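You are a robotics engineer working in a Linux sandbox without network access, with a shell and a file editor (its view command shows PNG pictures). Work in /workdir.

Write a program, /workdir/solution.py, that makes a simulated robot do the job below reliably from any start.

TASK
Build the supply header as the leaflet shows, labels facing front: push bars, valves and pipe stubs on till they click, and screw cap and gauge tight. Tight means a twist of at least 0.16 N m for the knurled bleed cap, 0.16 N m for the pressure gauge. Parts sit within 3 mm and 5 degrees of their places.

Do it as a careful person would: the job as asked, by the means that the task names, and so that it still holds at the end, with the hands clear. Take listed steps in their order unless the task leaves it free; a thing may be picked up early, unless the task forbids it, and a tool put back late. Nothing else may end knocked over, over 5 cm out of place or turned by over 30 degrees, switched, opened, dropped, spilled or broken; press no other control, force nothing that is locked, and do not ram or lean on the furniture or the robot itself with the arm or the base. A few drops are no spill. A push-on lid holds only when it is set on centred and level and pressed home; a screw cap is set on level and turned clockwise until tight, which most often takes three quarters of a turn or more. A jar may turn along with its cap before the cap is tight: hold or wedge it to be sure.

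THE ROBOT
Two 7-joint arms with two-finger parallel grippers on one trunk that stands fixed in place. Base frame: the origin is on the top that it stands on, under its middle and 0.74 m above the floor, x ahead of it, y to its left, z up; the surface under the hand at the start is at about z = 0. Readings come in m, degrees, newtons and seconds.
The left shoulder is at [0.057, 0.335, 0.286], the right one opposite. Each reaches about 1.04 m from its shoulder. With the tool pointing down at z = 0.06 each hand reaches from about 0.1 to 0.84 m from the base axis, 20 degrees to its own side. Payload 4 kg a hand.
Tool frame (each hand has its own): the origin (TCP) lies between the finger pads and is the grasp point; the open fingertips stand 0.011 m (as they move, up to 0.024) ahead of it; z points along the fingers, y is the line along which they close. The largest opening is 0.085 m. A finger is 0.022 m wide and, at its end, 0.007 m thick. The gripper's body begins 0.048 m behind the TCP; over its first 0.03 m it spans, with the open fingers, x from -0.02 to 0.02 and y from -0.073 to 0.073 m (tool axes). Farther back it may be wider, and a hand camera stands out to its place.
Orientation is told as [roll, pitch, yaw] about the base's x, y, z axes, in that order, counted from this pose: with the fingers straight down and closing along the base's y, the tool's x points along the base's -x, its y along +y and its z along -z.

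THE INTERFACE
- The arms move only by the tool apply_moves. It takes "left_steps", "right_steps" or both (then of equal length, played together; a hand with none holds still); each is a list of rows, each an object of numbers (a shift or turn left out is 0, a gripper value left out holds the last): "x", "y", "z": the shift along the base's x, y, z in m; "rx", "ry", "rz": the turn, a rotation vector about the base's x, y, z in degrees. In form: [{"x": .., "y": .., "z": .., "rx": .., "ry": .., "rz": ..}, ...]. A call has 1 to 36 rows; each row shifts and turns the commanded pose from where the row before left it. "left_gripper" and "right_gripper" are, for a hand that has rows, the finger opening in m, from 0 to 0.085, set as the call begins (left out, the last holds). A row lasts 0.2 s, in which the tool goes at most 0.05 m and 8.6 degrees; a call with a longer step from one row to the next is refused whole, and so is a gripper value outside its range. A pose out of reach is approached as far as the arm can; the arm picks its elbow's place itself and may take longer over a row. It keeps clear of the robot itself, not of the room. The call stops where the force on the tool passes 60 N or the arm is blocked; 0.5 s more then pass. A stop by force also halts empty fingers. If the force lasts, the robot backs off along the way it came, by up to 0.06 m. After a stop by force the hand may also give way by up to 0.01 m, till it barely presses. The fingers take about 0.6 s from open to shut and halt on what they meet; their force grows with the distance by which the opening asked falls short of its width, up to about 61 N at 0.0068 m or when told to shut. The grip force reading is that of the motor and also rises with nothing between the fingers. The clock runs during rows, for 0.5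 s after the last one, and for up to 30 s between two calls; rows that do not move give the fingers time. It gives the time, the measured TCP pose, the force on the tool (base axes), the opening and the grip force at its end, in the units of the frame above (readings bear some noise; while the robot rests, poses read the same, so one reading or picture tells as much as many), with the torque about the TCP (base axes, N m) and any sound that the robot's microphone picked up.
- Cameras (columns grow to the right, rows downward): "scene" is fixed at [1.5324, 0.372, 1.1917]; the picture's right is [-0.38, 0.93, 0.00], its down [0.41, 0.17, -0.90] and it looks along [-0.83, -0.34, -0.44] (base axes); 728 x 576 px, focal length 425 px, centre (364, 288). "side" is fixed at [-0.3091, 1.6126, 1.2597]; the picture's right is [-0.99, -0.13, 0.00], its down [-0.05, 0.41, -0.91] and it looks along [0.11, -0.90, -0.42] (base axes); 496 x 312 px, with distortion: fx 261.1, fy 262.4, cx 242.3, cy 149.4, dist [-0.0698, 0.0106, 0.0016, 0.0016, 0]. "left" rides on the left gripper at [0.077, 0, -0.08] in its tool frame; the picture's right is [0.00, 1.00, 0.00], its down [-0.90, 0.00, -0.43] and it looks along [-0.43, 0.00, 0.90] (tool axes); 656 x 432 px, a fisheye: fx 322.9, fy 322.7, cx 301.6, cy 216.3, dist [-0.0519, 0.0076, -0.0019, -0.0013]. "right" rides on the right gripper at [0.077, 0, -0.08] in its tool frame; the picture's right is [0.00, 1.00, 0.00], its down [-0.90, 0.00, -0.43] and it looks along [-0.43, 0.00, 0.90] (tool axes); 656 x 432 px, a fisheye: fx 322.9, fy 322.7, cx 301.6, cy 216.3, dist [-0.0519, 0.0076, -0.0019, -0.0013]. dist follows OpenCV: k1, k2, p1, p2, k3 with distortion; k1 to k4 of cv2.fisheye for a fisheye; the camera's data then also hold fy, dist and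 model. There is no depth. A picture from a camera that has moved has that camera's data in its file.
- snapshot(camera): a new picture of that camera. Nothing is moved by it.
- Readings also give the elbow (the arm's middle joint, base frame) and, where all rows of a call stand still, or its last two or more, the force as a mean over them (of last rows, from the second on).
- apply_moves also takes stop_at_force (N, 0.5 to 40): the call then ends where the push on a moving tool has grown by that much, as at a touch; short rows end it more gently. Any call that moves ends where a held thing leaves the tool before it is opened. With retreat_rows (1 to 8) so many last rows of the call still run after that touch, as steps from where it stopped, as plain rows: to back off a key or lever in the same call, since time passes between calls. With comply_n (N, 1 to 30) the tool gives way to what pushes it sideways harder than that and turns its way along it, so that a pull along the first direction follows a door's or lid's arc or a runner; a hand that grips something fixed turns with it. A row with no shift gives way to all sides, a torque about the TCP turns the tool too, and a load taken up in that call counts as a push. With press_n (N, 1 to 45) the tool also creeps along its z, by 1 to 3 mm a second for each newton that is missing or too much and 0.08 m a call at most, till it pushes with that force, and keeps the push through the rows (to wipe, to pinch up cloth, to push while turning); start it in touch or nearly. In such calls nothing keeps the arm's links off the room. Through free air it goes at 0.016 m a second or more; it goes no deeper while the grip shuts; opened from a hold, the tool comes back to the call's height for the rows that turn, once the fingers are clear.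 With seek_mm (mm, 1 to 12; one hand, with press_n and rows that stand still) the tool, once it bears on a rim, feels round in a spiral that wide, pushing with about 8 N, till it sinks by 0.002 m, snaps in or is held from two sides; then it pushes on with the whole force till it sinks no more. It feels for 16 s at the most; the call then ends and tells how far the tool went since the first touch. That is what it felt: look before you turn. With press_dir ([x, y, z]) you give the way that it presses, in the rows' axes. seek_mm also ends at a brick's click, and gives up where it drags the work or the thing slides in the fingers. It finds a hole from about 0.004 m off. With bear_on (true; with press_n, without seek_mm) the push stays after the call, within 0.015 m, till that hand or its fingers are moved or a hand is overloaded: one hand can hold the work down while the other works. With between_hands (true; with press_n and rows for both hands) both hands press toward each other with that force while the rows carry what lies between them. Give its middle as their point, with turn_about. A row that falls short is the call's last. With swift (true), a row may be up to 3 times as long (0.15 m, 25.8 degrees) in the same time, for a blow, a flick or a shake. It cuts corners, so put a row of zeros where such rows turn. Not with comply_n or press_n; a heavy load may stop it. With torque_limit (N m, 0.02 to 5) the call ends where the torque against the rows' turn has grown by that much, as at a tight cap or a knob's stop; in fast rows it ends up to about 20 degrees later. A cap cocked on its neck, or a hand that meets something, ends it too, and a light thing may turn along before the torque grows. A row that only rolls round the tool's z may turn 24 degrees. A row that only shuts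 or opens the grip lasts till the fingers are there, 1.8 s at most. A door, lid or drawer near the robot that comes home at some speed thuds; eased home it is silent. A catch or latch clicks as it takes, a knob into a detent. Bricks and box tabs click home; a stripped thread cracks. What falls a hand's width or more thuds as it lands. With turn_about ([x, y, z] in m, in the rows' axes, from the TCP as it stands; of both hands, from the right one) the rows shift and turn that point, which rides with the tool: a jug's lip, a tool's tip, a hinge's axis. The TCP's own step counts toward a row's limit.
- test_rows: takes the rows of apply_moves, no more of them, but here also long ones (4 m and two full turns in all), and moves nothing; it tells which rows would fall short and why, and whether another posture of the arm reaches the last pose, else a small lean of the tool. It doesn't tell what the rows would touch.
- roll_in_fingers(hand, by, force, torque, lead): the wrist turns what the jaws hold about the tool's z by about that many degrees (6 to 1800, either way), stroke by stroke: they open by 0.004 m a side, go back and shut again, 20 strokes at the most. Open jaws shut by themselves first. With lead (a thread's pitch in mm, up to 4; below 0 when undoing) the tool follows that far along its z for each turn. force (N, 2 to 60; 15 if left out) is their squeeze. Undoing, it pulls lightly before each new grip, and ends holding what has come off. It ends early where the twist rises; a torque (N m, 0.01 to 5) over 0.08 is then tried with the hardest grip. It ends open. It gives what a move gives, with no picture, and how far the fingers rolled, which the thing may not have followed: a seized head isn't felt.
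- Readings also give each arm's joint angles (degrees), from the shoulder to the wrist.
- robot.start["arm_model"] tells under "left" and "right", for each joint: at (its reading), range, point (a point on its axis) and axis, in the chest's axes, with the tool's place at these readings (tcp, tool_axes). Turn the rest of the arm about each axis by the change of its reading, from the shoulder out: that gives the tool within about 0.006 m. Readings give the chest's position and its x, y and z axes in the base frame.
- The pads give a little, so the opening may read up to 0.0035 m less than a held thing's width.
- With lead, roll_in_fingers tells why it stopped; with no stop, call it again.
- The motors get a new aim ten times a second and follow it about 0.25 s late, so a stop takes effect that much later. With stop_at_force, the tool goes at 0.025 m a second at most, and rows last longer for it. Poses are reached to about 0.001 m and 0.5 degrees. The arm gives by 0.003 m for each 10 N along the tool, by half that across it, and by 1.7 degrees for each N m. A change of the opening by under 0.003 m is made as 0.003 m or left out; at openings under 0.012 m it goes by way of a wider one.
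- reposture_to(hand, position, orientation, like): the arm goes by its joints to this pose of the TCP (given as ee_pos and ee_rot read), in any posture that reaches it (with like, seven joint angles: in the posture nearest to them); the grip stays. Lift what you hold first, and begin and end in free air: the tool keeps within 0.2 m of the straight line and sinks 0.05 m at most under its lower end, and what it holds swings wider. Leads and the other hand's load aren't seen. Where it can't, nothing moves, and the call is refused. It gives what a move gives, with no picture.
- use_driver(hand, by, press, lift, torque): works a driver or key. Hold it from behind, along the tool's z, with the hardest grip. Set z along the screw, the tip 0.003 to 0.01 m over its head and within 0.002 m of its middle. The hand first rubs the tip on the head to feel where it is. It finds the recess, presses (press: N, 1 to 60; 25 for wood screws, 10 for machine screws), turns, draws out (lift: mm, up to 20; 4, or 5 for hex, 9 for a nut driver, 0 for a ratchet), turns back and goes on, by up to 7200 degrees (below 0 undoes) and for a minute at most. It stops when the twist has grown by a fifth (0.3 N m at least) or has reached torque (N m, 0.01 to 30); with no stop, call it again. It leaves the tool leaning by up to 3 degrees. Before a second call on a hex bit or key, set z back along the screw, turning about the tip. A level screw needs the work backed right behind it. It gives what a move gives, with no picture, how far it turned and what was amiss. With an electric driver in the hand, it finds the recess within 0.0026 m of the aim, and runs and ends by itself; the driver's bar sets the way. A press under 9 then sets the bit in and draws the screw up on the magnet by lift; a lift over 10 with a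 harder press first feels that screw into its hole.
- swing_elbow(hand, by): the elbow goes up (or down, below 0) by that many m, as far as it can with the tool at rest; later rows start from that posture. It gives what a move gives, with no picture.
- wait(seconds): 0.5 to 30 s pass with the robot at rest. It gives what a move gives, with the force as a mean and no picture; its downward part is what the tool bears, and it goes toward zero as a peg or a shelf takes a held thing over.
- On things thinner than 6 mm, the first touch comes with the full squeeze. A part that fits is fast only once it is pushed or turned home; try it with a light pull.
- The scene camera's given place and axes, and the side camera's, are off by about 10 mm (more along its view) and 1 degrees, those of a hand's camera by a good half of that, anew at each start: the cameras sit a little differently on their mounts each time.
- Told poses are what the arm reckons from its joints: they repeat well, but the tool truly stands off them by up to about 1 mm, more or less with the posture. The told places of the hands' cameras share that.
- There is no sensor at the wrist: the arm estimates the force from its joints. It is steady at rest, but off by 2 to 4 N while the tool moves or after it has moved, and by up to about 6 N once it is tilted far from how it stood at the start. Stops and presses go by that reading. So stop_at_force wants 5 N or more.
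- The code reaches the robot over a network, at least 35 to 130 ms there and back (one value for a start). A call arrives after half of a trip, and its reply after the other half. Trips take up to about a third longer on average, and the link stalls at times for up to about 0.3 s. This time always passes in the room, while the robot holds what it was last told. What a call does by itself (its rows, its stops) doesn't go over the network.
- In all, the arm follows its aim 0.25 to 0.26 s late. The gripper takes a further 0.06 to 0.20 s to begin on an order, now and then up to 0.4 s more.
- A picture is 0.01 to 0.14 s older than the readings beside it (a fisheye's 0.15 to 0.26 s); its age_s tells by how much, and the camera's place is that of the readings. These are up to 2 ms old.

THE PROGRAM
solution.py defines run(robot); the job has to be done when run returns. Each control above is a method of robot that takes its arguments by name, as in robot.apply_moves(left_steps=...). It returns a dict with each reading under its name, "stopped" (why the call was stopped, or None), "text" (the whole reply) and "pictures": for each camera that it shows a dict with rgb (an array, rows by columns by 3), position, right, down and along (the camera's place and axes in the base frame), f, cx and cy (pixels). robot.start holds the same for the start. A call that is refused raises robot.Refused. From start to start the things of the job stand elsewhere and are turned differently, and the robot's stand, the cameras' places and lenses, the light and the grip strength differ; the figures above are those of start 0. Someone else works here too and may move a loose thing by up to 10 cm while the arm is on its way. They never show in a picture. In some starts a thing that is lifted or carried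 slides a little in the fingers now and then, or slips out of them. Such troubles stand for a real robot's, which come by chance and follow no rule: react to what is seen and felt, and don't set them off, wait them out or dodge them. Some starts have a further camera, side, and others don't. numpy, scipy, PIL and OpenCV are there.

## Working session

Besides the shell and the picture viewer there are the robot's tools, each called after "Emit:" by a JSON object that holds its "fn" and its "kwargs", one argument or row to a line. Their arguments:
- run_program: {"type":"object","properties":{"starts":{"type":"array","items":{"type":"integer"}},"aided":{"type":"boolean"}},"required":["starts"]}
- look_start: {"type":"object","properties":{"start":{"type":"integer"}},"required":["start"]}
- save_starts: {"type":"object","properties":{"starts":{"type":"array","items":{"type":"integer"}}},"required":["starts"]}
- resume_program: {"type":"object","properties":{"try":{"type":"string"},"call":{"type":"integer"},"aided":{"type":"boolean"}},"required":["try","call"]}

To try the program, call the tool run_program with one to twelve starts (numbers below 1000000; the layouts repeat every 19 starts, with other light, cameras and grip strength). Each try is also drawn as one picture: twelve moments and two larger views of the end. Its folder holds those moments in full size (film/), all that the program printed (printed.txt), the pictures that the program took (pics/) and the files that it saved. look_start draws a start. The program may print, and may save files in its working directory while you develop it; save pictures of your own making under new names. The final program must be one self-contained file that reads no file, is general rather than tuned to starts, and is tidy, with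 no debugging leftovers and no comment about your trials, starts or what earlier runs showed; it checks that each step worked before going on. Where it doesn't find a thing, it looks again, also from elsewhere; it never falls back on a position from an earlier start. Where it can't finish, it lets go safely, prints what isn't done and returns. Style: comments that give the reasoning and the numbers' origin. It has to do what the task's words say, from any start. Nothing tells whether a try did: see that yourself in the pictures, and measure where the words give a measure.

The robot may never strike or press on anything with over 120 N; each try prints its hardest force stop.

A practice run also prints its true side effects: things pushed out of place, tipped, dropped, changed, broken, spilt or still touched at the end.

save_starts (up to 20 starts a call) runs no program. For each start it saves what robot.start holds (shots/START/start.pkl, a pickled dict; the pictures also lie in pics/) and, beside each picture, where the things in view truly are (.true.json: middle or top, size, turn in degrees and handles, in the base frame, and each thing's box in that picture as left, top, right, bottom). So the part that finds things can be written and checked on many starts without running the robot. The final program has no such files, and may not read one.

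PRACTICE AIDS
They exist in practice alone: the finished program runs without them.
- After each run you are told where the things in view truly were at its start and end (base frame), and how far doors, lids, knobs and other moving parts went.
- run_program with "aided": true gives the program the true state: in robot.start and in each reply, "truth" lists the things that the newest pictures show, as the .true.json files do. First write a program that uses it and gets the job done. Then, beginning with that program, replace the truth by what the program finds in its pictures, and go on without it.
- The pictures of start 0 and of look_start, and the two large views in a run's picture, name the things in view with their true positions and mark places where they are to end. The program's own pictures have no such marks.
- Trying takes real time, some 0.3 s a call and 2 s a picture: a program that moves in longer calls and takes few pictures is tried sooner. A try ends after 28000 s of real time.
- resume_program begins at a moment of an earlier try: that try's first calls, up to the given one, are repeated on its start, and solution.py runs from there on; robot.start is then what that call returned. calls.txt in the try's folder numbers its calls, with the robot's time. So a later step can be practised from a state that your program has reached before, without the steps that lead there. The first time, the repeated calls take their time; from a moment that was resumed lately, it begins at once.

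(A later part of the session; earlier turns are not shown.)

```bash
cd /workdir && cat src/p4_search.py src/p5_bench.py
```

```text
# ----------------------------------------------------------------------------------------------
# Finding things in a set of pictures
# ----------------------------------------------------------------------------------------------

TALLEST = 0.28      # the leaflet's height
UNSEEN = 0.15       # anything else that no camera sees past; the neighbours' kits are 0.11 m high at most


def lattice(low, high, step):
    return np.stack(np.meshgrid(*(np.arange(a, b, step) for a, b in zip(low, high)), indexing="ij"), axis=-1)


def balance(views):
    """Learns how each camera shows the grey table, which fills most of the space before the robot."""
    ground = lattice((0.1, -0.3, 0), (0.46, 0.8, MM), 0.01).reshape(-1, 3)
    for arm in {view.arm for view in views}:
        rgb = np.vstack([view.image[view.find(ground)[1]] for view in views if view.arm is arm])
        tint = hues(rgb, np.median(rgb, axis=0))[:, :2]
        plain = np.linalg.norm(tint - np.median(tint, axis=0), axis=1) < 0.08
        arm.grey = np.percentile(rgb[plain], 60, axis=0)     # above the median, because of the shadows


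@functools.cache
def template(kind, rest):
    """What a cloud holds round a thing that rests in this way.

    Gives a few points well inside it and then, for all its colours together and for each mark,
    points with the share of twelve eyes above it that would see these colours along their rays.
    """
    thing = Thing(kind.shape, kind.rests[rest])
    top = Thing(Shape([block((-300, 300), (-300, 300), (-30, 0), GREY)]), np.eye(4))
    low, high = thing.corners.min(axis=0) * [1, 1, 0], thing.corners.max(axis=0)
    points = lattice(low - [0.012, 0.012, -0.002], high + [0.012, 0.012, 0.005], (np.prod(high - low) / 4000) ** (1 / 3)).reshape(-1, 3)
    points = np.random.default_rng(0).permutation(points)
    seen = []
    for azimuth in range(0, 360, 30):
        eye = carry(turn("z", azimuth), np.array([0.25 if azimuth % 60 else 0.1, 0, 0.3]))
        seen.append(cast([thing, top], eye, (points - eye) / np.linalg.norm(points - eye, axis=1, keepdims=True))[1])
    samples = []
    for colours in [kind.colours] + [[mark] for mark in kind.marks]:
        share = np.isin(seen, colours).mean(axis=0)
        chosen = np.flatnonzero(share > 0 if samples else share >= 0)[:400]
        samples.append((colours, points[chosen], share[chosen]))
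    return points[np.isin(seen, kind.colours).all(axis=0)][:24], samples


class Cloud:
    """For each cell of space over the table: the share of the pictures that show each colour there.

    A colour that all the pictures agree on belongs to a thing at that very place, whereas the prints
    on the leaflet and all else behind a cell differ from one picture to the next.
    """

    def __init__(self, views, low, high, step):
        self.low, self.step = np.array(low), step
        self.points = lattice(low, high, step)
        self.shares = np.zeros(self.points.shape[:3] + (8,), np.float32)
        count = np.zeros(self.points.shape[:3], np.float32)
        for view in views:
            seen, where = view.find(self.points)
            # Far and slanting views say less: their weight halves at 0.35 m.
            weight = 1 / (1 + (np.linalg.norm(self.points[seen] - view.pose[:3, 3], axis=1) / 0.35) ** 4)
            self.shares[seen] += cv2.blur(view.colours(view.image), (3, 3))[where] * np.float32(weight)[:, None]
            count[seen] += weight
        self.shares /= count[..., None] + 0.1

    def cells(self, points):
        index = np.int32((points - self.low) / self.step + 0.5)
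        return tuple(np.clip(index[..., k], 0, self.shares.shape[k] - 1) for k in range(3))

    def guesses(self, kind, rest, spots):
        """The best distinct poses for this rest on any of these spots, each with a likeness up to 1."""
        inside, samples = template(kind, rest)
        layers = [self.shares[..., colours].sum(axis=-1) for colours, _, _ in samples]
        spots = spots[layers[0][self.cells(spots + inside.mean(axis=0) * UP)] > 0.35]
        yaws = kind.yaws[:1] if kind.round and abs(kind.rests[rest][2, 2]) > 0.9 else kind.yaws
        found = []
        for yaw in yaws:
            spun = turn("z", yaw)
            places = spots[(layers[0][self.cells(spots[:, None] + carry(spun, inside))] > 0.35).mean(axis=1) > 0.75]
            likeness = np.ones(len(places))
            for layer, (_, points, share) in zip(layers, samples):
                there = layer[self.cells(places[:, None] + carry(spun, points))]
                if layer is layers[0]:
                    # The share has to fall off round the thing too, which it doesn't on a wide surface.
                    there, share = there - there.mean(axis=1, keepdims=True), share - share.mean()
                    likeness *= 2 * there @ share / ((there ** 2).sum(axis=1) + share @ share)
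                else:
                    # How much of a mark shows depends on the views, so only its pattern counts.
                    likeness *= np.sqrt((there @ share + 1) / (np.linalg.norm(there, axis=1) * np.linalg.norm(share) + 3))
            found.append(np.c_[likeness, places, np.full(len(places), yaw)])
        found, best = np.vstack(found), []
        while len(found) and len(best) < 16:
            top = found[np.argmax(found[:, 0])]
            best.append((top[0], Part(kind, shift(top[1:4]) @ turn("z", top[4]) @ kind.rests[rest])))
            found = found[(np.linalg.norm(found[:, 1:3] - top[1:3], axis=1) > 0.015)
                          | (np.abs(wrapped(found[:, 4] - top[4])) > 50)]
        return best


def nearest_views(views, thing, count):
    showing = [view for view in views if view.find(thing.middle[None])[0][0]]
    return sorted(showing, key=lambda view: np.linalg.norm(view.pose[:3, 3] - thing.middle))[:count]


def agreement(part, others, views):
    """How well (0 to 1) the pictures show a part's colours where it would have them, and only there."""
    samples = template(part.kind, 0)[1]
    points = carry(part.pose @ inverse(part.kind.rests[0]), np.vstack([points for _, points, _ in samples]))
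    drawn, shown = [np.zeros((0, 8))], [np.zeros((0, 8))]
    for view in views:
        seen, where = view.find(points)
        rays = points[seen] - view.pose[:3, 3]
        rays /= np.linalg.norm(rays, axis=1, keepdims=True)
        (depth, colour), (other_depth, other_colour) = (cast(group, view.pose[:3, 3], rays) for group in ([part], others))
        # Where something else of like colour shows instead, the pixel says nothing about this part.
        telling = (depth < other_depth) | ~np.isin(other_colour, part.kind.colours)
        drawn.append(np.eye(8)[np.where(depth < other_depth, colour, GREY)[telling]])
        shown.append(view.colours(view.image[where][telling]))
    drawn, shown, overlaps = np.vstack(drawn), np.vstack(shown), []
    for colours, _, _ in samples:
        due, there = (pixels[:, colours].sum(axis=1) for pixels in (drawn, shown))
        # A twentieth of the pixels are put down to the wrong colour, so a hidden mark tells nothing.
        doubt = 8 + 0.05 * drawn[:, part.kind.colours].sum()
        overlaps.append((2 * due @ there + doubt) / (due.sum() + there.sum() + doubt + 2))
    return np.prod(overlaps) ** (1 / len(overlaps))


def search(cloud, views, wanted, known):
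    """Finds parts of one shape, apart from the known things; the wanted kinds are listed as often as they occur."""
    spots = cloud.points[:, :, 0].reshape(-1, 3).copy()
    spots[:, 2] = Relief(known).under(spots)
    # The board and the rack stand on the table; a part may also be on one of them.
    spots = spots[spots[:, 2] < (MM if wanted[0] in BASES else 0.025)]
    guesses = [guess for kind in dict.fromkeys(wanted) for rest in range(len(kind.rests))
               for guess in cloud.guesses(kind, rest, spots)]
    guesses = [part for likeness, part in sorted(guesses, key=lambda guess: -guess[0]) if likeness > 0.25]
    found, misses = [], 0
    while len(found) < len(wanted) and misses < 6:
        guesses = [part for part in guesses if nearest_views(views, part, 1)
                   and not any(part.overlaps(other) for other in known + found
                               if (other.kind in BASES) == (part.kind in BASES))]
        if not guesses:
            break
        # The best guess and its rivals for the same place are each fitted; the pictures then decide.
        rivals = [part for part in guesses if part.overlaps(guesses[0])][:8]
        near = nearest_views(views, rivals[0], 6)
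        edges = np.array([fit(part, known + found, near, (6, 6, 0, 0, 0, 12)) for part in rivals])
        colours = np.array([agreement(part, known + found, near) for part in rivals])
        best = np.argmax(colours ** 2 * edges)
        P('   ', rivals[best].kind.name, best, np.round([colours[best], edges[best]], 2), rivals[best].middle.round(3), rivals[best].pose[2, :3].round(1))
        # True parts rate over 0.6 in both, look-alikes meet a quarter of the edges at most. The board
        # is looked for before the cameras are calibrated, when few edges can meet.
        if colours[best] > 0.5 and (edges[best] > 0.4 or wanted[0] is BOARD):
            found.append(rivals[best])
        else:
            guesses, misses = [part for part in guesses if part not in rivals], misses + 1
    if len(set(wanted)) > 1 and found:
        # Red and blue are dealt out together, which also settles a bar that lies on its label.
        likeness = [[agreement(Part(kind, part.pose), known, nearest_views(views, part, 6)) for kind in wanted]
                    for part in found]
        found = [Part(wanted[j], found[i].pose) for i, j in zip(*linear_sum_assignment(likeness, maximize=True))]
    return found


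class Relief:
    """How high things stand over each cell of the table: whatever is above that can come straight down."""

    CORNER, CELL, SIZE = np.array([-0.3, -0.9]), 2 * MM, (620, 1100)

    def __init__(self, things, others=0.0):
        heights = np.zeros(self.SIZE, np.float32)
        solids = [carry(thing.pose, solid.corners) for thing in things for solid in thing.shape.solids]
        for corners in sorted(solids, key=lambda corners: corners[:, 2].max()):
            outline = cv2.convexHull(np.int32(16 * (corners[:, 1::-1] - self.CORNER[::-1]) / self.CELL))
            cv2.fillConvexPoly(heights, outline, float(corners[:, 2].max()), shift=4)
        self.maps = {0: np.maximum(heights, others)}

    def under(self, points, margin=0):
        """The height under each point, with all things grown by so many mm sideways and a third of that up."""
        if margin not in self.maps:
            disc = cv2.getStructuringElement(cv2.MORPH_ELLIPSE, (margin + 1, margin + 1))
            self.maps[margin] = cv2.dilate(self.maps[0] + np.float32(self.maps[0] > 0) * (margin / 3 * MM), disc)
        cells = np.clip(np.int32((points[..., :2] - self.CORNER) / self.CELL + 0.5), 0, np.subtract(self.SIZE, 1))
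        return self.maps[margin][cells[..., 0], cells[..., 1]]

    def gap(self, points, margin):
        """By how much these points clear everything within so many mm of them."""
        return np.min(points[:, 2] - self.under(points, margin))


def carve(views, known):
    """The heights, cell by cell of a relief, of all that is not known: the leaflet, a neighbour's things.

    Space is free wherever a camera looks through it at the bare table. A spot of the table counts as
    bare only if it is grey from most sides, as one picture alone may take a shaded sheet for it.
    """
    step = 4 * Relief.CELL
    ground = lattice((*Relief.CORNER, 0), (*(Relief.CORNER + np.multiply(Relief.SIZE, Relief.CELL) - MM), MM), step)[:, :, 0]
    plain, votes = [], np.zeros(ground.shape[:2] + (3,))
    for view in views:
        colours = cv2.blur(view.colours(view.image), (3, 3))
        plain.append((colours[..., GREY] > 0.4) | view.covered(known, 3))
        seen, where = view.find(ground)
        weight = 1 / (1 + (np.linalg.norm(ground[seen] - view.pose[:3, 3], axis=1) / 0.45) ** 4)
        votes[seen] += weight[:, None] * np.c_[plain[-1][where], colours[where][:, WHITE], np.ones(len(weight))]
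    bare, white = votes[..., 0] > 0.55 * votes[..., 2] + 0.05, votes[..., 1] / (votes[..., 2] + 0.01)
    # A leaflet hides all the table behind it, but leans back by 29 degrees from its foot. It is white
    # but for its prints, which a closing by 25 cells (0.2 m) takes in.
    leaflet = ndimage.maximum_filter(ndimage.grey_closing(ndimage.uniform_filter(white, 9), (9, 25)) > 0.12, 9)
    heights, rise = np.zeros(bare.shape), np.zeros(bare.shape[1])
    for row in range(len(bare)):
        rise = np.where(bare[row], 0, rise + step / np.tan(np.radians(29)))
        heights[row] = np.where(leaflet[row], np.minimum(rise, TALLEST), UNSEEN * ~bare[row])
    for z in np.arange(step, TALLEST, step):
        cells = np.argwhere(heights > z)
        points = ground[tuple(cells.T)] + z * UP
        for view, grey in zip(views, plain):
            eye = view.pose[:3, 3]
            seen, where = view.find(points)
            behind = eye + (points[seen] - eye) * eye[2] / max(eye[2] - z, MM)
            behind = np.clip(np.int32((behind[:, :2] - Relief.CORNER) / step + 0.5), 0, np.subtract(bare.shape, 1))
            heights[tuple(cells[seen][grey[where] & bare[tuple(behind.T)]].T)] = z
    # One step high is a seam or a shadow. What is left gets a step more all round, for the coarse cells.
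    heights = ndimage.maximum_filter(np.where(heights > step, heights + step, 0), 2)
    return np.float32(heights.repeat(4, axis=0).repeat(4, axis=1))


# ----------------------------------------------------------------------------------------------
# The bench: what stands where
# ----------------------------------------------------------------------------------------------

# Camera places for one arm's half of a survey: x, distance sideways from the board, z, the tool's
# yaw from the arm's own direction, and its pitch. The yaws stay within one turn of the wrist.
# The second round looks from other sides and farther afield.
LOOKOUTS = (((0.27, 0.27, 0.32, -60, 15), (0.27, 0.0, 0.31, -60, 5), (0.42, 0.05, 0.34, -180, 15),
             (0.38, 0.27, 0.33, -180, 10), (0.22, 0.24, 0.32, -300, 10), (0.27, 0.0, 0.3, -300, 15)),
            ((0.2, 0.42, 0.35, -60, 20), (0.33, 0.15, 0.32, -90, 10), (0.42, -0.05, 0.35, -150, 20),
             (0.42, 0.38, 0.36, -180, 20), (0.44, 0.17, 0.35, -220, 20), (0.24, 0.1, 0.33, -290, 20),
             (0.3, 0.35, 0.34, -300, 5)))
CAMERA = shift(0.077, 0, -0.08)     # in the tool's frame
GROUPS = ([RACK], [*BAR.values()], [*VALVE.values()] * 3, [GAUGE], [*STUB.values()] * 3, [CAP])


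class Bench:
    """The arms, and all that is known of the things before them."""

    def __init__(self, robot):
        self.robot = robot
        self.arms = Arm(robot, "right"), Arm(robot, "left")
        self.board, self.fitted, self.loose, self.clutter = None, [], [], 0.0
        self.rounds = itertools.cycle(LOOKOUTS)
        # The arms' feet and the mast between them are as grey as the table, so no picture finds them.
        column = Shape([lathe([(0, 100), (TALLEST / MM, 100)], GREY)])
        self.feet = [Thing(column, shift(foot * [1, 1, 0])) for foot in (*(arm.shoulder for arm in self.arms), UP)]

    def things(self, but=None):
        return [thing for thing in [self.board] + self.fitted + self.loose if thing is not but]

    def relief(self, but=None):
        return Relief(self.things(but) + self.feet, self.clutter)

    def use(self, arm):
        """The other arm keeps out of the way while this one works."""
        self.arms[arm is self.arms[0]].park()

    def look(self, arm):
        # A fisheye's picture is up to 0.26 s old, and the arm takes as long to come to rest.
        arm.read(self.robot.wait(seconds=0.5))
        return View(self.robot.snapshot(camera=arm.name)["pictures"][arm.name], arm)

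    def tour(self, middle):
        """Pictures of both hands' cameras all round this y."""
        views, lookouts = [], next(self.rounds)
        for arm in sorted(self.arms, key=lambda arm: arm.parked):
            self.use(arm)
            for x, aside, z, yaw, pitch in lookouts:
                place = np.array([x, middle + np.sign(arm.shoulder[1]) * aside, z])
                outward = (place - arm.shoulder) * [1, 1, 0]
                # Neither too near the arm's own shoulder nor too far from it.
                reach = np.linalg.norm(outward)
                place += outward * (np.clip(reach, 0.24, 0.52) / reach - 1)
                try:
                    arm.travel(tool_pose(place, arm.azimuth(place) + yaw, pitch) @ inverse(CAMERA), 0.22, grip=0.085)
                except Trouble as trouble:
                    P('tour:', trouble)
                    continue    # the other pictures will do
                views.append(self.look(arm))
        if len({view.arm for view in views}) < 2:
            raise Trouble("an arm could not go round for pictures")
        return views

    @staticmethod
    def find_board(views):
        balance(views)
        cloud = Cloud(views, (0.05, -0.5, 0), (0.55, 0.9, 0.05), 6 * MM)
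        return next(iter(search(cloud, views, [BOARD], [])), None)

    def survey(self, seats):
        """Finds afresh all that is not yet fitted. The first time, that also calibrates the cameras.

        An attempt that failed may have left a part on one of the seats (kinds and poses) that are due.
        """
        first = self.board is None
        if first:
            glimpse = self.find_board([View(self.robot.start["pictures"][arm.name], arm) for arm in self.arms])
            views = self.tour(glimpse.middle[1] if glimpse else np.mean([arm.home[1, 3] for arm in self.arms]))
            self.board = self.find_board(views)
            if self.board is None:
                raise Trouble("the board is not to be seen")
            calibrate([self.board], views, (12, 8, 4, 2, 2))
        else:
            views = self.tour(self.board.middle[1])
        y = self.board.middle[1]
        cloud = Cloud(views, (0.0, y - 0.55, 0), (0.56, y + 0.55, 0.08), 3.5 * MM)
        self.loose = []
        for kind, seat in [] if first else seats():
            part, near = Part(kind, raised(seat, 5 * MM)), nearest_views(views, Part(kind, seat), 6)
            edges = fit(part, self.things(), near, (1, 1, 8, 1, 1, 5 * (kind in VALVE.values())), (14, 8, 4, 2))
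            P('  perched?', kind.name, round(edges, 2), round(agreement(part, self.things(), near), 2))
            if edges > 0.4 and agreement(part, self.things(), near) > 0.6:
                self.loose.append(part)
        for group in GROUPS:
            wanted = list(group)
            for part in self.fitted + self.loose:
                if part.kind in wanted:
                    wanted.remove(part.kind)
            if wanted:
                self.loose += search(cloud, views, wanted, self.things())
        if first:
            calibrate(self.things(), views, (3, 2))
        self.clutter = carve(views, self.things())
        P('survey', len(self.loose), errors(self.loose))

    def confirm(self, view, spot, but):
        """Nothing that stood within a hand's reach of this spot has since been moved, perhaps into the way."""
        for part in self.loose:
            if part is not but and np.linalg.norm((part.middle - spot)[:2]) < 0.18:
                # A part that is there rates over 0.5 even from the worst side, one that is gone about 0.1.
                likeness = agreement(part, self.things(but=part), [view])
                P('      still', part.kind.name, round(likeness, 2)) if likeness < 0.55 else 0
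                if likeness < 0.3:
                    raise Trouble(f"a {part.kind.name} is no longer where it was")

    def locate(self, part, view):
        """Fits a loose part in a picture from above it; one that was set down may have rocked or turned."""
        others, upright, tries = self.things(but=part), part.pose[2, 2] > 0.9, []
        nudges = [(0, 0, 0)]
        if not part.measured:
            nudges = itertools.product((0, -7, 7), (0, -7, 7), (0, -22, 22) if part.kind in VALVE.values() else (0,))
        for x, y, yaw in nudges:
            other = Part(part.kind, shift(part.middle + [x * MM, y * MM, 0]) @ turn("z", yaw) @ shift(-part.middle) @ part.pose)
            edges = fit(other, others, [view], (3, 3, 0.3, 0, 0, 0 if part.kind.round and upright else 4), (10, 5, 2))
            tries.append((edges, agreement(other, others, [view]), other.pose))
        edges, colours, pose = max(tries, key=lambda entry: entry[0] * entry[1] ** 2)
        P('  locate', round(edges, 2), round(colours, 2), fmt(part.pose, pose), errors([Part(part.kind, pose)]))
        # A part that is there rates over 0.5 in both, the bare table under 0.3.
        if edges < 0.35 or colours < 0.5:
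            raise Trouble(f"the {part.kind.name} is no longer where it was")
        part.pose, part.measured = pose, True

    def sight_header(self, view, but):
        """Shifts the header to where this picture has it, which takes up the arm's own error there."""
        header = [self.board] + self.fitted
        whole = Group(header)
        edges = fit(whole, self.loose, [view], (1.5, 1.5, 1, 0.05, 0.05, 0.2), (5, 2, 2), frame=shift(but.pose[:3, 3]))
        P('  header', round(edges, 2), fmt(shift(but.pose[:3, 3]), whole.pose @ shift(but.pose[:3, 3])))
        for thing in header:
            thing.pose = whole.pose @ thing.pose

    def measure(self, part, view):
        """How well a seated part's colours agree, how far above its pose it stands, and by how much it is turned."""
        others, other = self.things(but=part), Part(part.kind, part.pose)
        fit(other, others, [view], (0.2, 0.2, 4, 0, 0, 8 * (part.kind in VALVE.values())), (10, 5, 2), frame=part.pose)
        error = inverse(part.pose) @ other.pose
        return agreement(other, others, [view]), error[2, 3], heading(error[:3, 0])
```

```bash
cd /workdir && cat src/p6_plan.py
```

```text
# ----------------------------------------------------------------------------------------------
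# Grasps, and the way from where a part rests to its seat
# ----------------------------------------------------------------------------------------------

HOVER = 0.08    # this far above a grasp the fingertips clear the tallest part, and the camera sees it well
LIFT = 0.03     # a part is then out of the rack's holes or the clips
DETOUR = 6      # the cost of setting a part down on the way: worth it to avoid a tight squeeze at both ends
FIT, SET_DOWN, TIP_UP = range(3)


class Grasp:
    """A way to hold a part. It is firm if the part can be pushed or screwed home in it.

    The fingers close level across the part's z axis and reach depth mm beyond the pivot; the hand is
    tilted about the line along which they close.
    """

    def __init__(self, kind, pivot, depth, azimuth, tilt, firm=False, frame=STANDING):
        tips = (frame @ shift(np.multiply(pivot, MM)) @ turn("z", azimuth) @ turn("y", tilt) @ HAND_DOWN
                @ shift(0, 0, depth * MM))
        points = carry(inverse(tips), np.vstack([solid.points for solid in kind.shape.solids]))
        # What lies between the pads (22 x 38 mm) decides the width, a valve's handle too.
        between_pads = ((np.abs(points[:, 0]) < 12 * MM) & (points[:, 2] < 0.5 * MM) & (points[:, 2] > -38 * MM)
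                        & (np.abs(points[:, 1]) < 25 * MM))
        low, high = points[between_pads, 1].min(), points[between_pads, 1].max()
        self.width, self.opening = high - low, high - low + 12 * MM
        self.pose = tips @ shift(0, (low + high) / 2, -fingertip(self.width))
        self.hand = hand_shape(round(self.opening / MM))
        self.firm = firm and abs(low + high) < MM
        points = carry(inverse(self.pose), kind.shape.skin)
        self.clear = not any((points @ solid.planes[:, :3].T + solid.planes[:, 3] < MM).all(axis=1).any()
                             for solid in self.hand.solids)
        # A valve's turn is measured best with its handle on the camera's side.
        self.cost = 1.5 * (kind in VALVE.values() and self.pose[0, 0] > 0)


def deepest(height, lean):
    """How far leaning fingers may reach beyond a point at this height, and stay 2.5 mm off the top."""
    return (height - 2.5 - 11 * abs(np.sin(np.radians(lean)))) / np.cos(np.radians(lean))


@functools.cache
def grasps(kind):
    """All the grasps in which a part of this kind can be carried."""
    found = []
    if kind in BAR.values():
        # Between the two middle spigots, which is at its centre of mass: as it stands, and on either side.
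        for azimuth, tilt in itertools.product((90, 270), (0, 15, -15, 30, -30)):
            found.append(Grasp(kind, (0, 0, 16), deepest(15, tilt), azimuth, tilt, firm=True))
            found += [Grasp(kind, (0, 0, 3), deepest(15, tilt), azimuth, tilt,
                            frame=shift(0, 0, 13 * MM) @ turn("y", side)) for side in (90, -90)]
    else:
        # From above. A valve is taken by both collars if there is room, since it then can't cock in
        # the fingers; beside the gauge there may be room for no more than the fingertips.
        if kind in VALVE.values():
            pivot, depths, tilts = 42, (25, 21, 9, 4), range(-30, 31, 15)
            azimuths = [side + aside for side in (0, 180) for aside in range(-30, 31, 15)]
        elif kind in STUB.values():
            pivot, depths, tilts, azimuths = 56, (19,), range(-30, 31, 10), (0,)
        else:
            pivot, depths, tilts, azimuths = (9, (7,), (0,), (0,)) if kind is CAP else (26, (11,), (0,), (0,))
        for depth, azimuth, tilt in itertools.product(depths, azimuths, tilts):
            found.append(Grasp(kind, (0, 0, pivot), depth, azimuth, tilt, firm=True))
            found[-1].cost += (depths[0] - depth) ** 2 / 120
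        # From the side or aslant, as it can be held while it lies; a valve then has its handle under a pad.
        length, radius = kind.shape.corners[:, 2].max() / MM, kind.shape.corners[:, 1].max() / MM
        azimuths = (0,) if kind.round else (68, 112, 248, 292)
        for azimuth, tilt, side in itertools.product(azimuths, range(30, 136, 15), (1, -1)):
            pivot = length / 2 + min(8.5, length / 4) * np.cos(np.radians(tilt))
            found.append(Grasp(kind, (0, 0, pivot), deepest(radius, 90 - tilt), azimuth, side * tilt))
    return [grasp for grasp in found if grasp.clear]


def crowding(relief, points):
    """What it costs to have these points of the hand there: the nearer to other things, the more."""
    if relief.gap(points, 2) < 0.5 * MM:
        return np.inf
    return sum(cost for margin, cost in ((6, 3), (12, 1), (24, 0.5)) if relief.gap(points, margin) < 0.5 * MM)


def effort(arm, tool):
    """What it costs an arm to come down to this pose.

    An arm is stiffest in the middle of its reach, and its wrist has the most room to either side
    with the hand turned toward its own shoulder.
    """
    if not (arm.reaches(tool) and arm.reaches(raised(tool, HOVER))):
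        return np.inf
    stretch, outward = arm.stretch(tool), heading(-tool[:3, 0]) - arm.azimuth(tool[:3, 3])
    return np.interp(stretch, (0.25, 0.265, 0.3, 0.6, 0.72), (4, 0.9, 0.2, 0.2, 1.4)) + 0.2 * np.cos(np.radians(outward))


class Place:
    """A pose of a part, with the cost and the tool's pose for holding it there by each arm and grasp."""

    def __init__(self, kind, pose, arms, relief, is_seat=False):
        self.pose, self.is_seat = pose, is_seat
        self.costs, self.tools = np.full((len(arms), len(grasps(kind))), np.inf), {}
        spins = [pose @ turn("z", spun) for spun in (range(0, 360, 15) if kind.round else (0,))]
        for (g, grasp), spun in itertools.product(enumerate(grasps(kind)), spins):
            tool = spun @ grasp.pose
            # The fingers close level, so that they come down on either side of the part.
            if abs(tool[2, 1]) > 0.1 or tool[2, 2] > -0.45 or (is_seat and not grasp.firm):
                continue
            efforts = [effort(arm, tool) for arm in arms]
            if min(efforts) == np.inf:
                continue
            room, lean = crowding(relief, carry(tool, grasp.hand.skin)), (angle(tool[:3, 2], -UP) / 30) ** 2
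            # At a seat the neighbours are known to 1 mm and fixed, but an upright hand pushes
            # straightest, and a camera at the front sees the valves' handles.
            cost = 0.4 * room + 2 * lean + 0.3 * (1 + tool[0, 0]) if is_seat else room + lean
            for a in np.flatnonzero(np.add(efforts, cost) < self.costs[:, g]):
                self.costs[a, g], self.tools[a, g] = efforts[a] + cost, tool


def free_places(kind, bench, relief, counts):
    """So many poses for each of a kind's rests, on the table or the board and with room all round."""
    y = bench.board.middle[1]
    spots = lattice((0.13, y - 0.34, 0), (0.46, y + 0.35, MM), 0.02).reshape(-1, 3)
    spots[:, 2] = relief.under(spots)
    spots = spots[(spots[:, 2] < (BOARD_TOP + 1) * MM) & (relief.under(spots, 24) < spots[:, 2] + 9 * MM)]
    places = []
    for rest, count in zip(kind.rests, counts):
        skin, fitting = carry(rest, kind.shape.skin[::3]), []
        for index in np.random.default_rng(0).permutation(len(spots) * 12)[:3000]:
            if len(fitting) == count:
                break
            pose = shift(spots[index // 12]) @ turn("z", 30 * (index % 12))
            points, top = carry(pose, skin), pose[2, 3]
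            if (np.abs(relief.under(points) - top).max() < MM and relief.under(points, 12).max() < top + 5 * MM
                    and points[:, 2].min() > top - MM):
                fitting.append(pose @ rest)
        for pose in fitting:
            places.append(Place(kind, pose, bench.arms, relief))
            places[-1].costs += sum(relief.gap(carry(raised(pose, 0.014), kind.shape.skin), margin) < 0
                                    for margin in (20, 36))
    return places


def safe_height(arm, start, end, relief, load=np.zeros((0, 3))):
    """No higher than it takes for hand and load to pass 20 mm over all that is within 36 mm of the way."""
    points = np.vstack([hand_shape(85).skin, load])
    path = [start] + arm.arc(start, end, False) + arm.arc(start, end, True)
    return max(pose[2, 3] - relief.gap(carry(pose, points), 36) for pose in path) + 8 * MM


class Move:
    """One arm takes a part in one grasp, and brings it through these poses of the tool to the goal."""

    def __init__(self, how, cost, part, arm, grasp, tools, goal):
        self.how, self.cost, self.part, self.arm, self.grasp = how, cost, part, arm, grasp
        self.tools, self.origin, self.goal, self.path = tools, part.pose, goal, None

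    def possible(self, bench):
        """Looks for a path that the arm can go in one posture, as changing it would swing the load high and fast."""
        arm, start, end, paths = self.arm, self.tools[0], self.tools[-1], [self.tools]
        if self.how != TIP_UP:
            load = carry(inverse(start) @ self.origin, self.part.shape.skin)
            height = safe_height(arm, raised(start, LIFT), raised(end, LIFT), bench.relief(but=self.part), load)
            ends = [arm.aloft(raised(tool, LIFT), height) for tool in (start, end)]
            paths = [[start, ends[0]] + arm.arc(*ends, long_way) + [end] for long_way in (False, True)]
        self.path = next((path for path in paths if arm.postures([raised(start, HOVER)] + path)), None)
        return self.path is not None


def carries(part, here, places, onward, bench):
    """For each arm and grasp, the best of the moves to these places, from which going on costs onward."""
    # Of two places the nearer is better, as a part may slip on the way.
    moves, onward = [], np.add(onward, [2 * np.linalg.norm((place.pose - part.pose)[:2, 3]) * (not place.is_seat)
                                        for place in places])
    for (a, arm), (g, grasp) in itertools.product(enumerate(bench.arms), enumerate(grasps(part.kind))):
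        costs = onward + [place.costs[a, g] for place in places] + here.costs[a, g]
        for p in np.argsort(costs)[:3]:
            if costs[p] < np.inf:
                # Changing arms takes some ten seconds.
                moves.append(Move(FIT if places[p].is_seat else SET_DOWN, costs[p] + grasp.cost + 0.3 * arm.parked,
                                  part, arm, grasp, [here.tools[a, g], places[p].tools[a, g]], places[p].pose))
    return moves


def ways_to_seat(part, seat, bench, via_table):
    """The first moves of ways to the seat, which may lead over up to three places on the table."""
    kind, relief = part.kind, bench.relief(but=part)
    places = [Place(kind, seat, bench.arms, relief, is_seat=True)]
    if via_table:
        places += free_places(kind, bench, relief, (60, 0, 30) if kind in STUB.values() else
                              (60, 30) if kind.round else (150, 40, 40) if kind in VALVE.values() else (100,))
    costs = np.array([place.costs + [grasp.cost for grasp in grasps(kind)] for place in places])
    onward = np.r_[0, np.full(len(places) - 1, np.inf)]
    for _ in range(3):
        arrival = (costs + onward[:, None, None]).min(axis=0)
        onward[1:] = (costs[1:] + arrival).min(axis=(1, 2), initial=np.inf) + DETOUR
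    return carries(part, Place(kind, part.pose, bench.arms, relief), places, onward, bench)


@functools.cache
def spigot_grasps(kind, tilt):
    # 43 mm up and 4 mm deep, leaning fingertips stay clear of both the spigot's collar and the table.
    return [Grasp(kind, (0, y, 43), 4, azimuth, tilt * side)
            for y in SPIGOTS[1:] for azimuth, side in ((0, 1), (180, -1))]


def tippings(part, pose, bench, relief):
    """Moves that roll a bar, lying at this pose, upright over its lower edge.

    Only a spigot can be held all the way, and in that grip the bar's 4 N would swing it round, so the
    edge stays 1.5 mm over the table. From 49 degrees on, the bar falls upright by itself; 65 are the
    least that leave a reserve. Drawing the edge along by up to the bar's width saves room.
    """
    side, moves = np.sign(pose[2, 0]), []
    edge = shift(-13 * side * MM, 0, 0)

    def rolled(degrees, drawn):
        return shift(drawn * pose[:3, 2]) @ pose @ edge @ turn("y", side * degrees) @ inverse(edge)

    for roll, drawn in itertools.product((90, 77, 65), (0, 13 * MM, 26 * MM)):
        way = [pose] + [raised(rolled(share * roll, share * drawn), 1.5 * MM) for share in np.linspace(0, 1, 21)[1:]]
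        goal = rolled(90, drawn)
        swept = np.vstack([carry(raised(there, MM), part.shape.skin) for there in (way[10], way[-1], goal)])
        cost = crowding(relief, swept) + (90 - roll) / 15 + drawn / 0.02
        for lean in {roll - 45, roll // 2, 45} if cost < np.inf else ():
            for grasp, arm in itertools.product(spigot_grasps(part.kind, side * (90 - lean)), bench.arms):
                tools = [there @ grasp.pose for there in way]
                total = cost + max(effort(arm, tool) for tool in tools[::10])
                if total < np.inf:
                    total += crowding(relief, np.vstack([carry(tool, grasp.hand.skin) for tool in tools[::10]]))
                    moves.append(Move(TIP_UP, total, part, arm, grasp, tools, goal))
    return [move for move in moves if move.cost < np.inf]


def ways_upright(part, bench, via_table):
    """For a bar on its side: tip it up where it lies, or first carry it to where there is more room."""
    relief = bench.relief(but=part)
    moves = tippings(part, part.pose, bench, relief)
    if via_table:
        places = free_places(part.kind, bench, relief, (0, 40, 40))
        onward = [min((move.cost for move in tippings(part, place.pose, bench, relief)), default=np.inf) + DETOUR
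                  for place in places]
        moves += carries(part, Place(part.kind, part.pose, bench.arms, relief), places, onward, bench)
    return moves


def on_seat(part, seat):
    return np.linalg.norm((part.pose - seat)[:2, 3]) < 5 * MM and part.pose[2, 2] > 0.9


def choose_move(kind, seat, bench):
    """The first move for whichever loose part of this kind gets to the seat most easily."""
    parts = [part for part in bench.loose if part.kind is kind]
    if not parts:
        raise Trouble(f"no {kind.name} is to be seen")
    for via_table in (False, True):
        moves = []
        for part in [part for part in parts if on_seat(part, seat)] or parts:
            if kind in BAR.values() and part.pose[2, 2] < 0.5:
                moves += ways_upright(part, bench, via_table)
            else:
                moves += ways_to_seat(part, seat, bench, via_table)
        best = next((move for move in sorted(moves, key=lambda move: move.cost)[:40] if move.possible(bench)), None)
        if best and (via_table or best.cost < 2 * DETOUR):
            return best
    raise Trouble(f"no {kind.name} can be got to its seat")
```

```bash
cd /workdir && cat src/p7_work.py
```

```text
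# ----------------------------------------------------------------------------------------------
# The work
# ----------------------------------------------------------------------------------------------

SCREWED = (CAP, GAUGE)
TIGHT = 0.35        # N m: twice what is asked, since the wrist's own estimate is off by up to 0.15
PITCH = 1.7         # mm: cap and gauge sink by 5 mm in three turns


class Step:
    """One part of the header: it goes at this offset (mm) on the part of an earlier step, or on the board."""

    def __init__(self, kind, after, offset, entry):
        self.kind, self.after, self.offset = kind, after, shift(np.multiply(offset, MM))
        self.entry = entry * MM     # from the first overlap down to the seat
        self.part = None            # once it is fitted


def leaflet():
    """The steps in the leaflet's order."""
    bars = {hue: Step(BAR[hue], None, (x, 0, CLIP_FLOOR), 20) for hue, x in ROWS.items()}
    steps = [*bars.values(), Step(GAUGE, bars[BLUE], (0, NIPPLE, 31.6), 10), Step(CAP, bars[RED], (0, NIPPLE, 31.6), 10)]
    for hue in ROWS:
        # The valve beside the nipple comes first, while there is still room on its other side.
        valves = [Step(VALVE[hue], bars[hue], (0, y, 31), 19) for y in SPIGOTS[::-1]]
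        steps += valves + [Step(STUB[hue], valve, (0, 0, 34.6), 19.4) for valve in valves]
    return steps


class Fitter:
    """Carries out the moves, and checks each by what is seen, felt and heard."""

    def __init__(self, robot):
        self.robot, self.bench = robot, Bench(robot)
        self.move = None        # the move whose part is in the fingers
        self.held = None        # that part's pose in the tool's frame
        self.lifted = False

    # ---- carrying

    def go(self, arm, goal, then, grip=None):
        part = self.move.part if self.move else None
        load = [carry(self.held, part.shape.skin)] if part else []
        arm.travel(goal, safe_height(arm, arm.pose, goal, self.bench.relief(but=part), *load), then, grip)

    def check_grip(self, move):
        # The pads give by up to 3.5 mm.
        if not -4.5 * MM < move.arm.opening - move.grasp.width < 2 * MM:
            raise Trouble(f"the {move.part.kind.name} is not in the fingers as it should be")

    def close_on(self, move, tool):
        move.arm.move([raised(tool, 0.04)], stride=0.02)
        if move.arm.touch(tool, 10)["stopped"]:
            raise Trouble(f"the fingers met something on the way down to the {move.part.kind.name}")
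        move.arm.grip(0)
        self.check_grip(move)

    def take(self, move):
        """Closes the fingers on the part, unless it is so far off that the move has to be planned anew."""
        arm, part, start = move.arm, move.part, move.tools[0]
        self.bench.use(arm)
        self.go(arm, raised(start, HOVER), move.path, grip=move.grasp.opening)
        view = self.bench.look(arm)
        P(note(self, 'take', part))
        self.bench.confirm(view, part.middle, but=part)
        self.bench.locate(part, view)
        tool = part.pose @ inverse(move.origin) @ start
        if not close(start, tool, 4, 6):
            return False
        self.close_on(move, tool)
        P('  grip', fmt(tool, arm.pose), round(1e3 * (arm.opening - move.grasp.width), 1))
        self.move, self.held, self.lifted, move.origin = move, inverse(arm.pose) @ part.pose, False, part.pose
        # Closing has centred the part between the pads.
        self.held[1, 3] = (inverse(tool) @ part.pose)[1, 3]
        return True

    def feel_out(self, view):
        """Finds in a picture how the part now sits in the fingers, where it may have slid or swung."""
        arm, part = self.move.arm, self.move.part
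        part.pose = arm.pose @ self.held
        P(note(self, 'hand', part))
        P('  hand', inhand(self, view))

    def tool_for(self, pose, planned):
        """The tool's pose that has the held part at this pose; a round part is turned as planned."""
        if self.move.part.kind.round:
            pose = pose @ turn("z", heading((inverse(pose) @ planned)[:3, 1]) - heading(self.held[1, :3]))
        return pose @ inverse(self.held)

    def bring(self, pose, planned, above):
        """Carries the part to so far above this pose, and gives the picture from there."""
        arm, part = self.move.arm, self.move.part
        self.lifted = True
        arm.rise(LIFT)
        tool = self.tool_for(pose, planned)
        self.go(arm, raised(tool, above), [tool])
        view = self.bench.look(arm)
        self.check_grip(self.move)
        self.feel_out(view)
        return view

    def lower(self, tool, force):
        """Goes down to this pose or till it meets that force, and tells how far above the pose it ends.

        A move ends up to 1 mm and 0.5 degrees off. What that comes to at the part's foot is made good
        on the way, by shifting alone: small turns only trade one joint's stiction for another's.
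        """
        arm, foot = self.move.arm, self.held[:3, 3]
        arm.touch(shift(carry(tool, foot) - carry(arm.pose, foot)) @ arm.pose, force)
        return arm.pose[2, 3] - tool[2, 3]

    def let_go(self):
        move, self.move = self.move, None
        move.arm.grip(move.grasp.opening)
        move.arm.rise(HOVER)

    def put_down(self, pose, planned):
        arm, part = self.move.arm, self.move.part
        self.bench.confirm(self.bring(pose, planned, 0.03), pose[:3, 3], but=part)
        tool = self.tool_for(pose, planned)
        arm.move([raised(tool, 0.012)], stride=0.015)
        if self.lower(raised(tool, -2 * MM), 7) > 0.012:
            raise Trouble(f"the {part.kind.name} met something as it was put down")
        P('  down', fmt(tool, arm.pose), arm.force)
        part.pose, part.measured = pose, False
        self.let_go()

    def tip_up(self):
        move = self.move
        offset = move.arm.pose @ inverse(move.tools[0])
        move.arm.move([offset @ tool for tool in move.tools[1:]])
        P('  tipped', move.arm.force, move.arm.opening, glance(self, move))
        move.part.pose, move.part.measured = moved_to(move.goal, carry(offset, move.goal[:3, 3])), False
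        move.part.pose[2, 3] = move.goal[2, 3]
        self.let_go()

    # ---- fitting

    def seat(self, step):
        return (step.after.part if step.after else self.bench.board).pose @ step.offset

    def enter(self, step):
        """Lowers the part into its clips, onto its spigot or into its socket, as far as it goes freely."""
        arm, part, planned = self.move.arm, self.move.part, self.move.tools[-1]
        self.bench.sight_header(self.bring(self.seat(step), planned, step.entry + 0.025), but=part)
        tool = self.tool_for(self.seat(step), planned)
        arm.move([raised(tool, step.entry + 0.013)], stride=0.01)
        self.lower(raised(tool, step.entry + 3 * MM), 7)
        P('  above', fmt(tool, arm.pose), offseat(self, step))
        arm.clicked = False
        self.lower(raised(tool, -MM), 7)
        P('  touch', fmt(tool, arm.pose), arm.force)
        # Stopped within 2.5 mm of the first overlap, it stands on a rim and has to feel its way in.
        if arm.pose[2, 3] - tool[2, 3] > step.entry - 2.5 * MM:
            arm.press(10, rows=4, seek_mm=3)
            P('  SEEK', fmt(tool, arm.pose), arm.force)
            self.check_grip(self.move)
            if arm.pose[2, 3] - tool[2, 3] > step.entry - 2.5 * MM:
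                raise Trouble(f"the {part.kind.name} does not go in")
            arm.move([moved_to(tool, arm.pose[:3, 3])])
        self.check_grip(self.move)
        self.lifted = False

    def is_fast(self):
        """A light pull, well over the heaviest part's 4 N."""
        arm, pose = self.move.arm, self.move.arm.pose
        fast = arm.touch(raised(pose, 0.012), 9)["stopped"]
        arm.touch(pose, 7)
        self.check_grip(self.move)
        return bool(fast)

    def click_home(self, step):
        move, arm = self.move, self.move.arm
        was_fast = on_seat(move.part, self.seat(step)) and self.is_fast()
        if not was_fast:
            self.enter(step)
        seated = self.tool_for(self.seat(step), arm.pose)
        # From 25 to 40 N on, by the grip's strength, the fingers slide down the part instead.
        for force in (32, 40):
            if not arm.clicked and arm.pose[2, 3] > seated[2, 3] - 4 * MM:
                arm.press(force)
                P('  press', force, arm.clicked, fmt(seated, arm.pose), arm.force)
        move.part.pose = self.seat(step)
        self.let_go()
        if not arm.clicked:
            self.push_on_top(arm, move.part)
        if not (arm.clicked or was_fast):
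            raise Trouble(f"the {step.kind.name} did not click")

    def push_on_top(self, arm, part):
        """With shut fingertips, which can't slide; on a bar they fit between the middle spigots."""
        top = part.pose[2, 3] + (26 * MM if part.kind in BAR.values() else part.shape.corners[:, 2].max())
        tool = tool_pose([*part.pose[:2, 3], top + fingertip(0)], yaw_and_lean(arm.pose)[0])
        if arm.reaches(tool):
            arm.grip(0)
            self.go(arm, raised(tool, 0.04), [tool])
            arm.touch(raised(tool, -MM), 7)
            arm.press(45, rows=15)
            P('  TOP', arm.clicked, fmt(tool, arm.pose), arm.force)
            arm.rise(0.04)

    def roll(self, arm, degrees):
        """Screws on, stroke by stroke, and tells whether that ended at the torque."""
        reply = arm.read(self.robot.roll_in_fingers(hand=arm.name, by=degrees, force=20, torque=TIGHT,
                                                    lead=PITCH * np.sign(degrees)))
        P('  roll', round(1e3 * arm.pose[2, 3], 1), [line for line in reply["text"].split("\n") if line.startswith(("fingers", "strokes", "stopped", "heard"))])
        return "torque asked for" in reply["text"]

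    def screw_tight(self, step):
        arm, part = self.move.arm, self.move.part
        if on_seat(part, self.seat(step)) and self.is_fast():
            # An earlier attempt has left it cocked or loose, so it comes off first.
            self.roll(arm, -1800)
            arm.grip(0)
        self.enter(step)
        arm.press(6, rows=4)
        # One call ends after some two and a half turns, and it takes about three.
        tight = any(self.roll(arm, 1800) for _ in range(4))
        part.pose = self.seat(step)
        self.let_go()
        if not tight:
            raise Trouble(f"the {step.kind.name} does not get tight")

    def inspect(self, step, move):
        """Checks in a picture that the part is down on its seat, and turns a valve's handle to the front."""
        arm, part = move.arm, move.part
        valve = part if step.kind in VALVE.values() else step.after.part if step.kind in STUB.values() else None
        for _ in range(3):
            view = self.bench.look(arm)
            P(note(self, 'inspect', part))
            self.bench.sight_header(view, but=part)
            part.pose = self.seat(step)
            colours, height, _ = self.bench.measure(part, view)
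            P('  inspect', round(colours, 2), round(height * 1e3, 1), offseat(self, step, part))
            # Heights are measured to about 2 mm; a part that has not gone home stands 5 mm high or more.
            if colours < 0.5 or height > 4 * MM:
                raise Trouble(f"the {step.kind.name} is not down on its seat")
            yaw = self.bench.measure(valve, view)[2] if valve else 0
            P('  yaw', round(yaw, 1), errors([valve])) if valve else 0
            # Half of the 5 degrees allowed; the measurement is good to about one.
            if abs(yaw) < 2.5:
                return
            tool = moved_to(move.tools[-1], carry(part.pose @ inverse(move.goal), move.tools[-1][:3, 3]))
            arm.grip(move.grasp.opening)
            self.go(arm, raised(tool, HOVER), [tool])
            self.close_on(move, tool)
            arm.move([valve.pose @ turn("z", -yaw) @ inverse(valve.pose) @ arm.pose])
            P('  TWISTED')
            arm.grip(move.grasp.opening)
            arm.rise(HOVER)

    def install(self, step):
        # The longest way has three moves before the fitting one, and each may have to be planned twice.
        for _ in range(8):
            move = choose_move(step.kind, self.seat(step), self.bench)
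            P(step.kind.name, describe(move))
            if not self.take(move):
                continue
            if move.how == SET_DOWN:
                self.put_down(move.goal, move.tools[-1])
            elif move.how == TIP_UP:
                self.tip_up()
            else:
                (self.screw_tight if step.kind in SCREWED else self.click_home)(step)
                self.inspect(step, move)
                self.bench.loose.remove(move.part)
                self.bench.fitted.append(move.part)
                step.part = move.part
                return
        raise Trouble(f"the {step.kind.name} gets no nearer to its seat")

    # ---- trouble

    def recover(self):
        """Leaves both hands empty and clear; a part that is still held goes back to where it came from."""
        move = self.move
        if move and self.lifted:
            move.arm.read(self.robot.wait(seconds=0.5))
            if move.arm.opening > move.grasp.width / 2:
                try:
                    self.put_down(move.origin, move.tools[0])
                except Trouble:
                    # Not from a height, then: down till it bears on whatever is there.
                    move.arm.touch(raised(move.arm.pose, -min(move.arm.pose[2, 3] - move.tools[0][2, 3], 0.17)), 7)
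        self.move = None
        for arm in self.bench.arms:
            if arm.pose[2, 3] < 0.2:
                arm.grip(min(arm.opening + 12 * MM, 0.06))
                arm.rows([{"z": 0.015}] * 4)

    def build(self, steps):
        """Any trouble is met by a new look at everything; a step gets five attempts."""
        seen, attempts = False, 0
        while any(step.part is None for step in steps):
            due = [step for step in steps if step.part is None]
            try:
                if not seen:
                    self.bench.survey(lambda: [(step.kind, self.seat(step)) for step in due[:1 + (due[0].after is None)]
                                               if step.after is None or step.after.part])
                    seen = True
                # The bars are one step of the leaflet. One that stands goes first, which makes room for the other.
                upright = [part.kind for part in self.bench.loose if part.pose[2, 2] > 0.9]
                self.install(next((step for step in due if step.after is None and step.kind in upright), due[0]))
                attempts = 0
            except (Trouble, self.robot.Refused) as trouble:
                P('TROUBLE', trouble)
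                seen, attempts = False, attempts + 1
                self.recover()
                if attempts == 5:
                    raise Trouble(trouble) from None


def run(robot):
    fitter, steps = Fitter(robot), leaflet()
    try:
        fitter.build(steps)
    except (Trouble, robot.Refused) as trouble:
        print(f"Stopped: {trouble}. Not fitted:", ", ".join(step.kind.name for step in steps if step.part is None))
    for arm in fitter.bench.arms:
        try:
            arm.park()
        except Trouble as trouble:
            print(f"Not parked: {trouble}")
```

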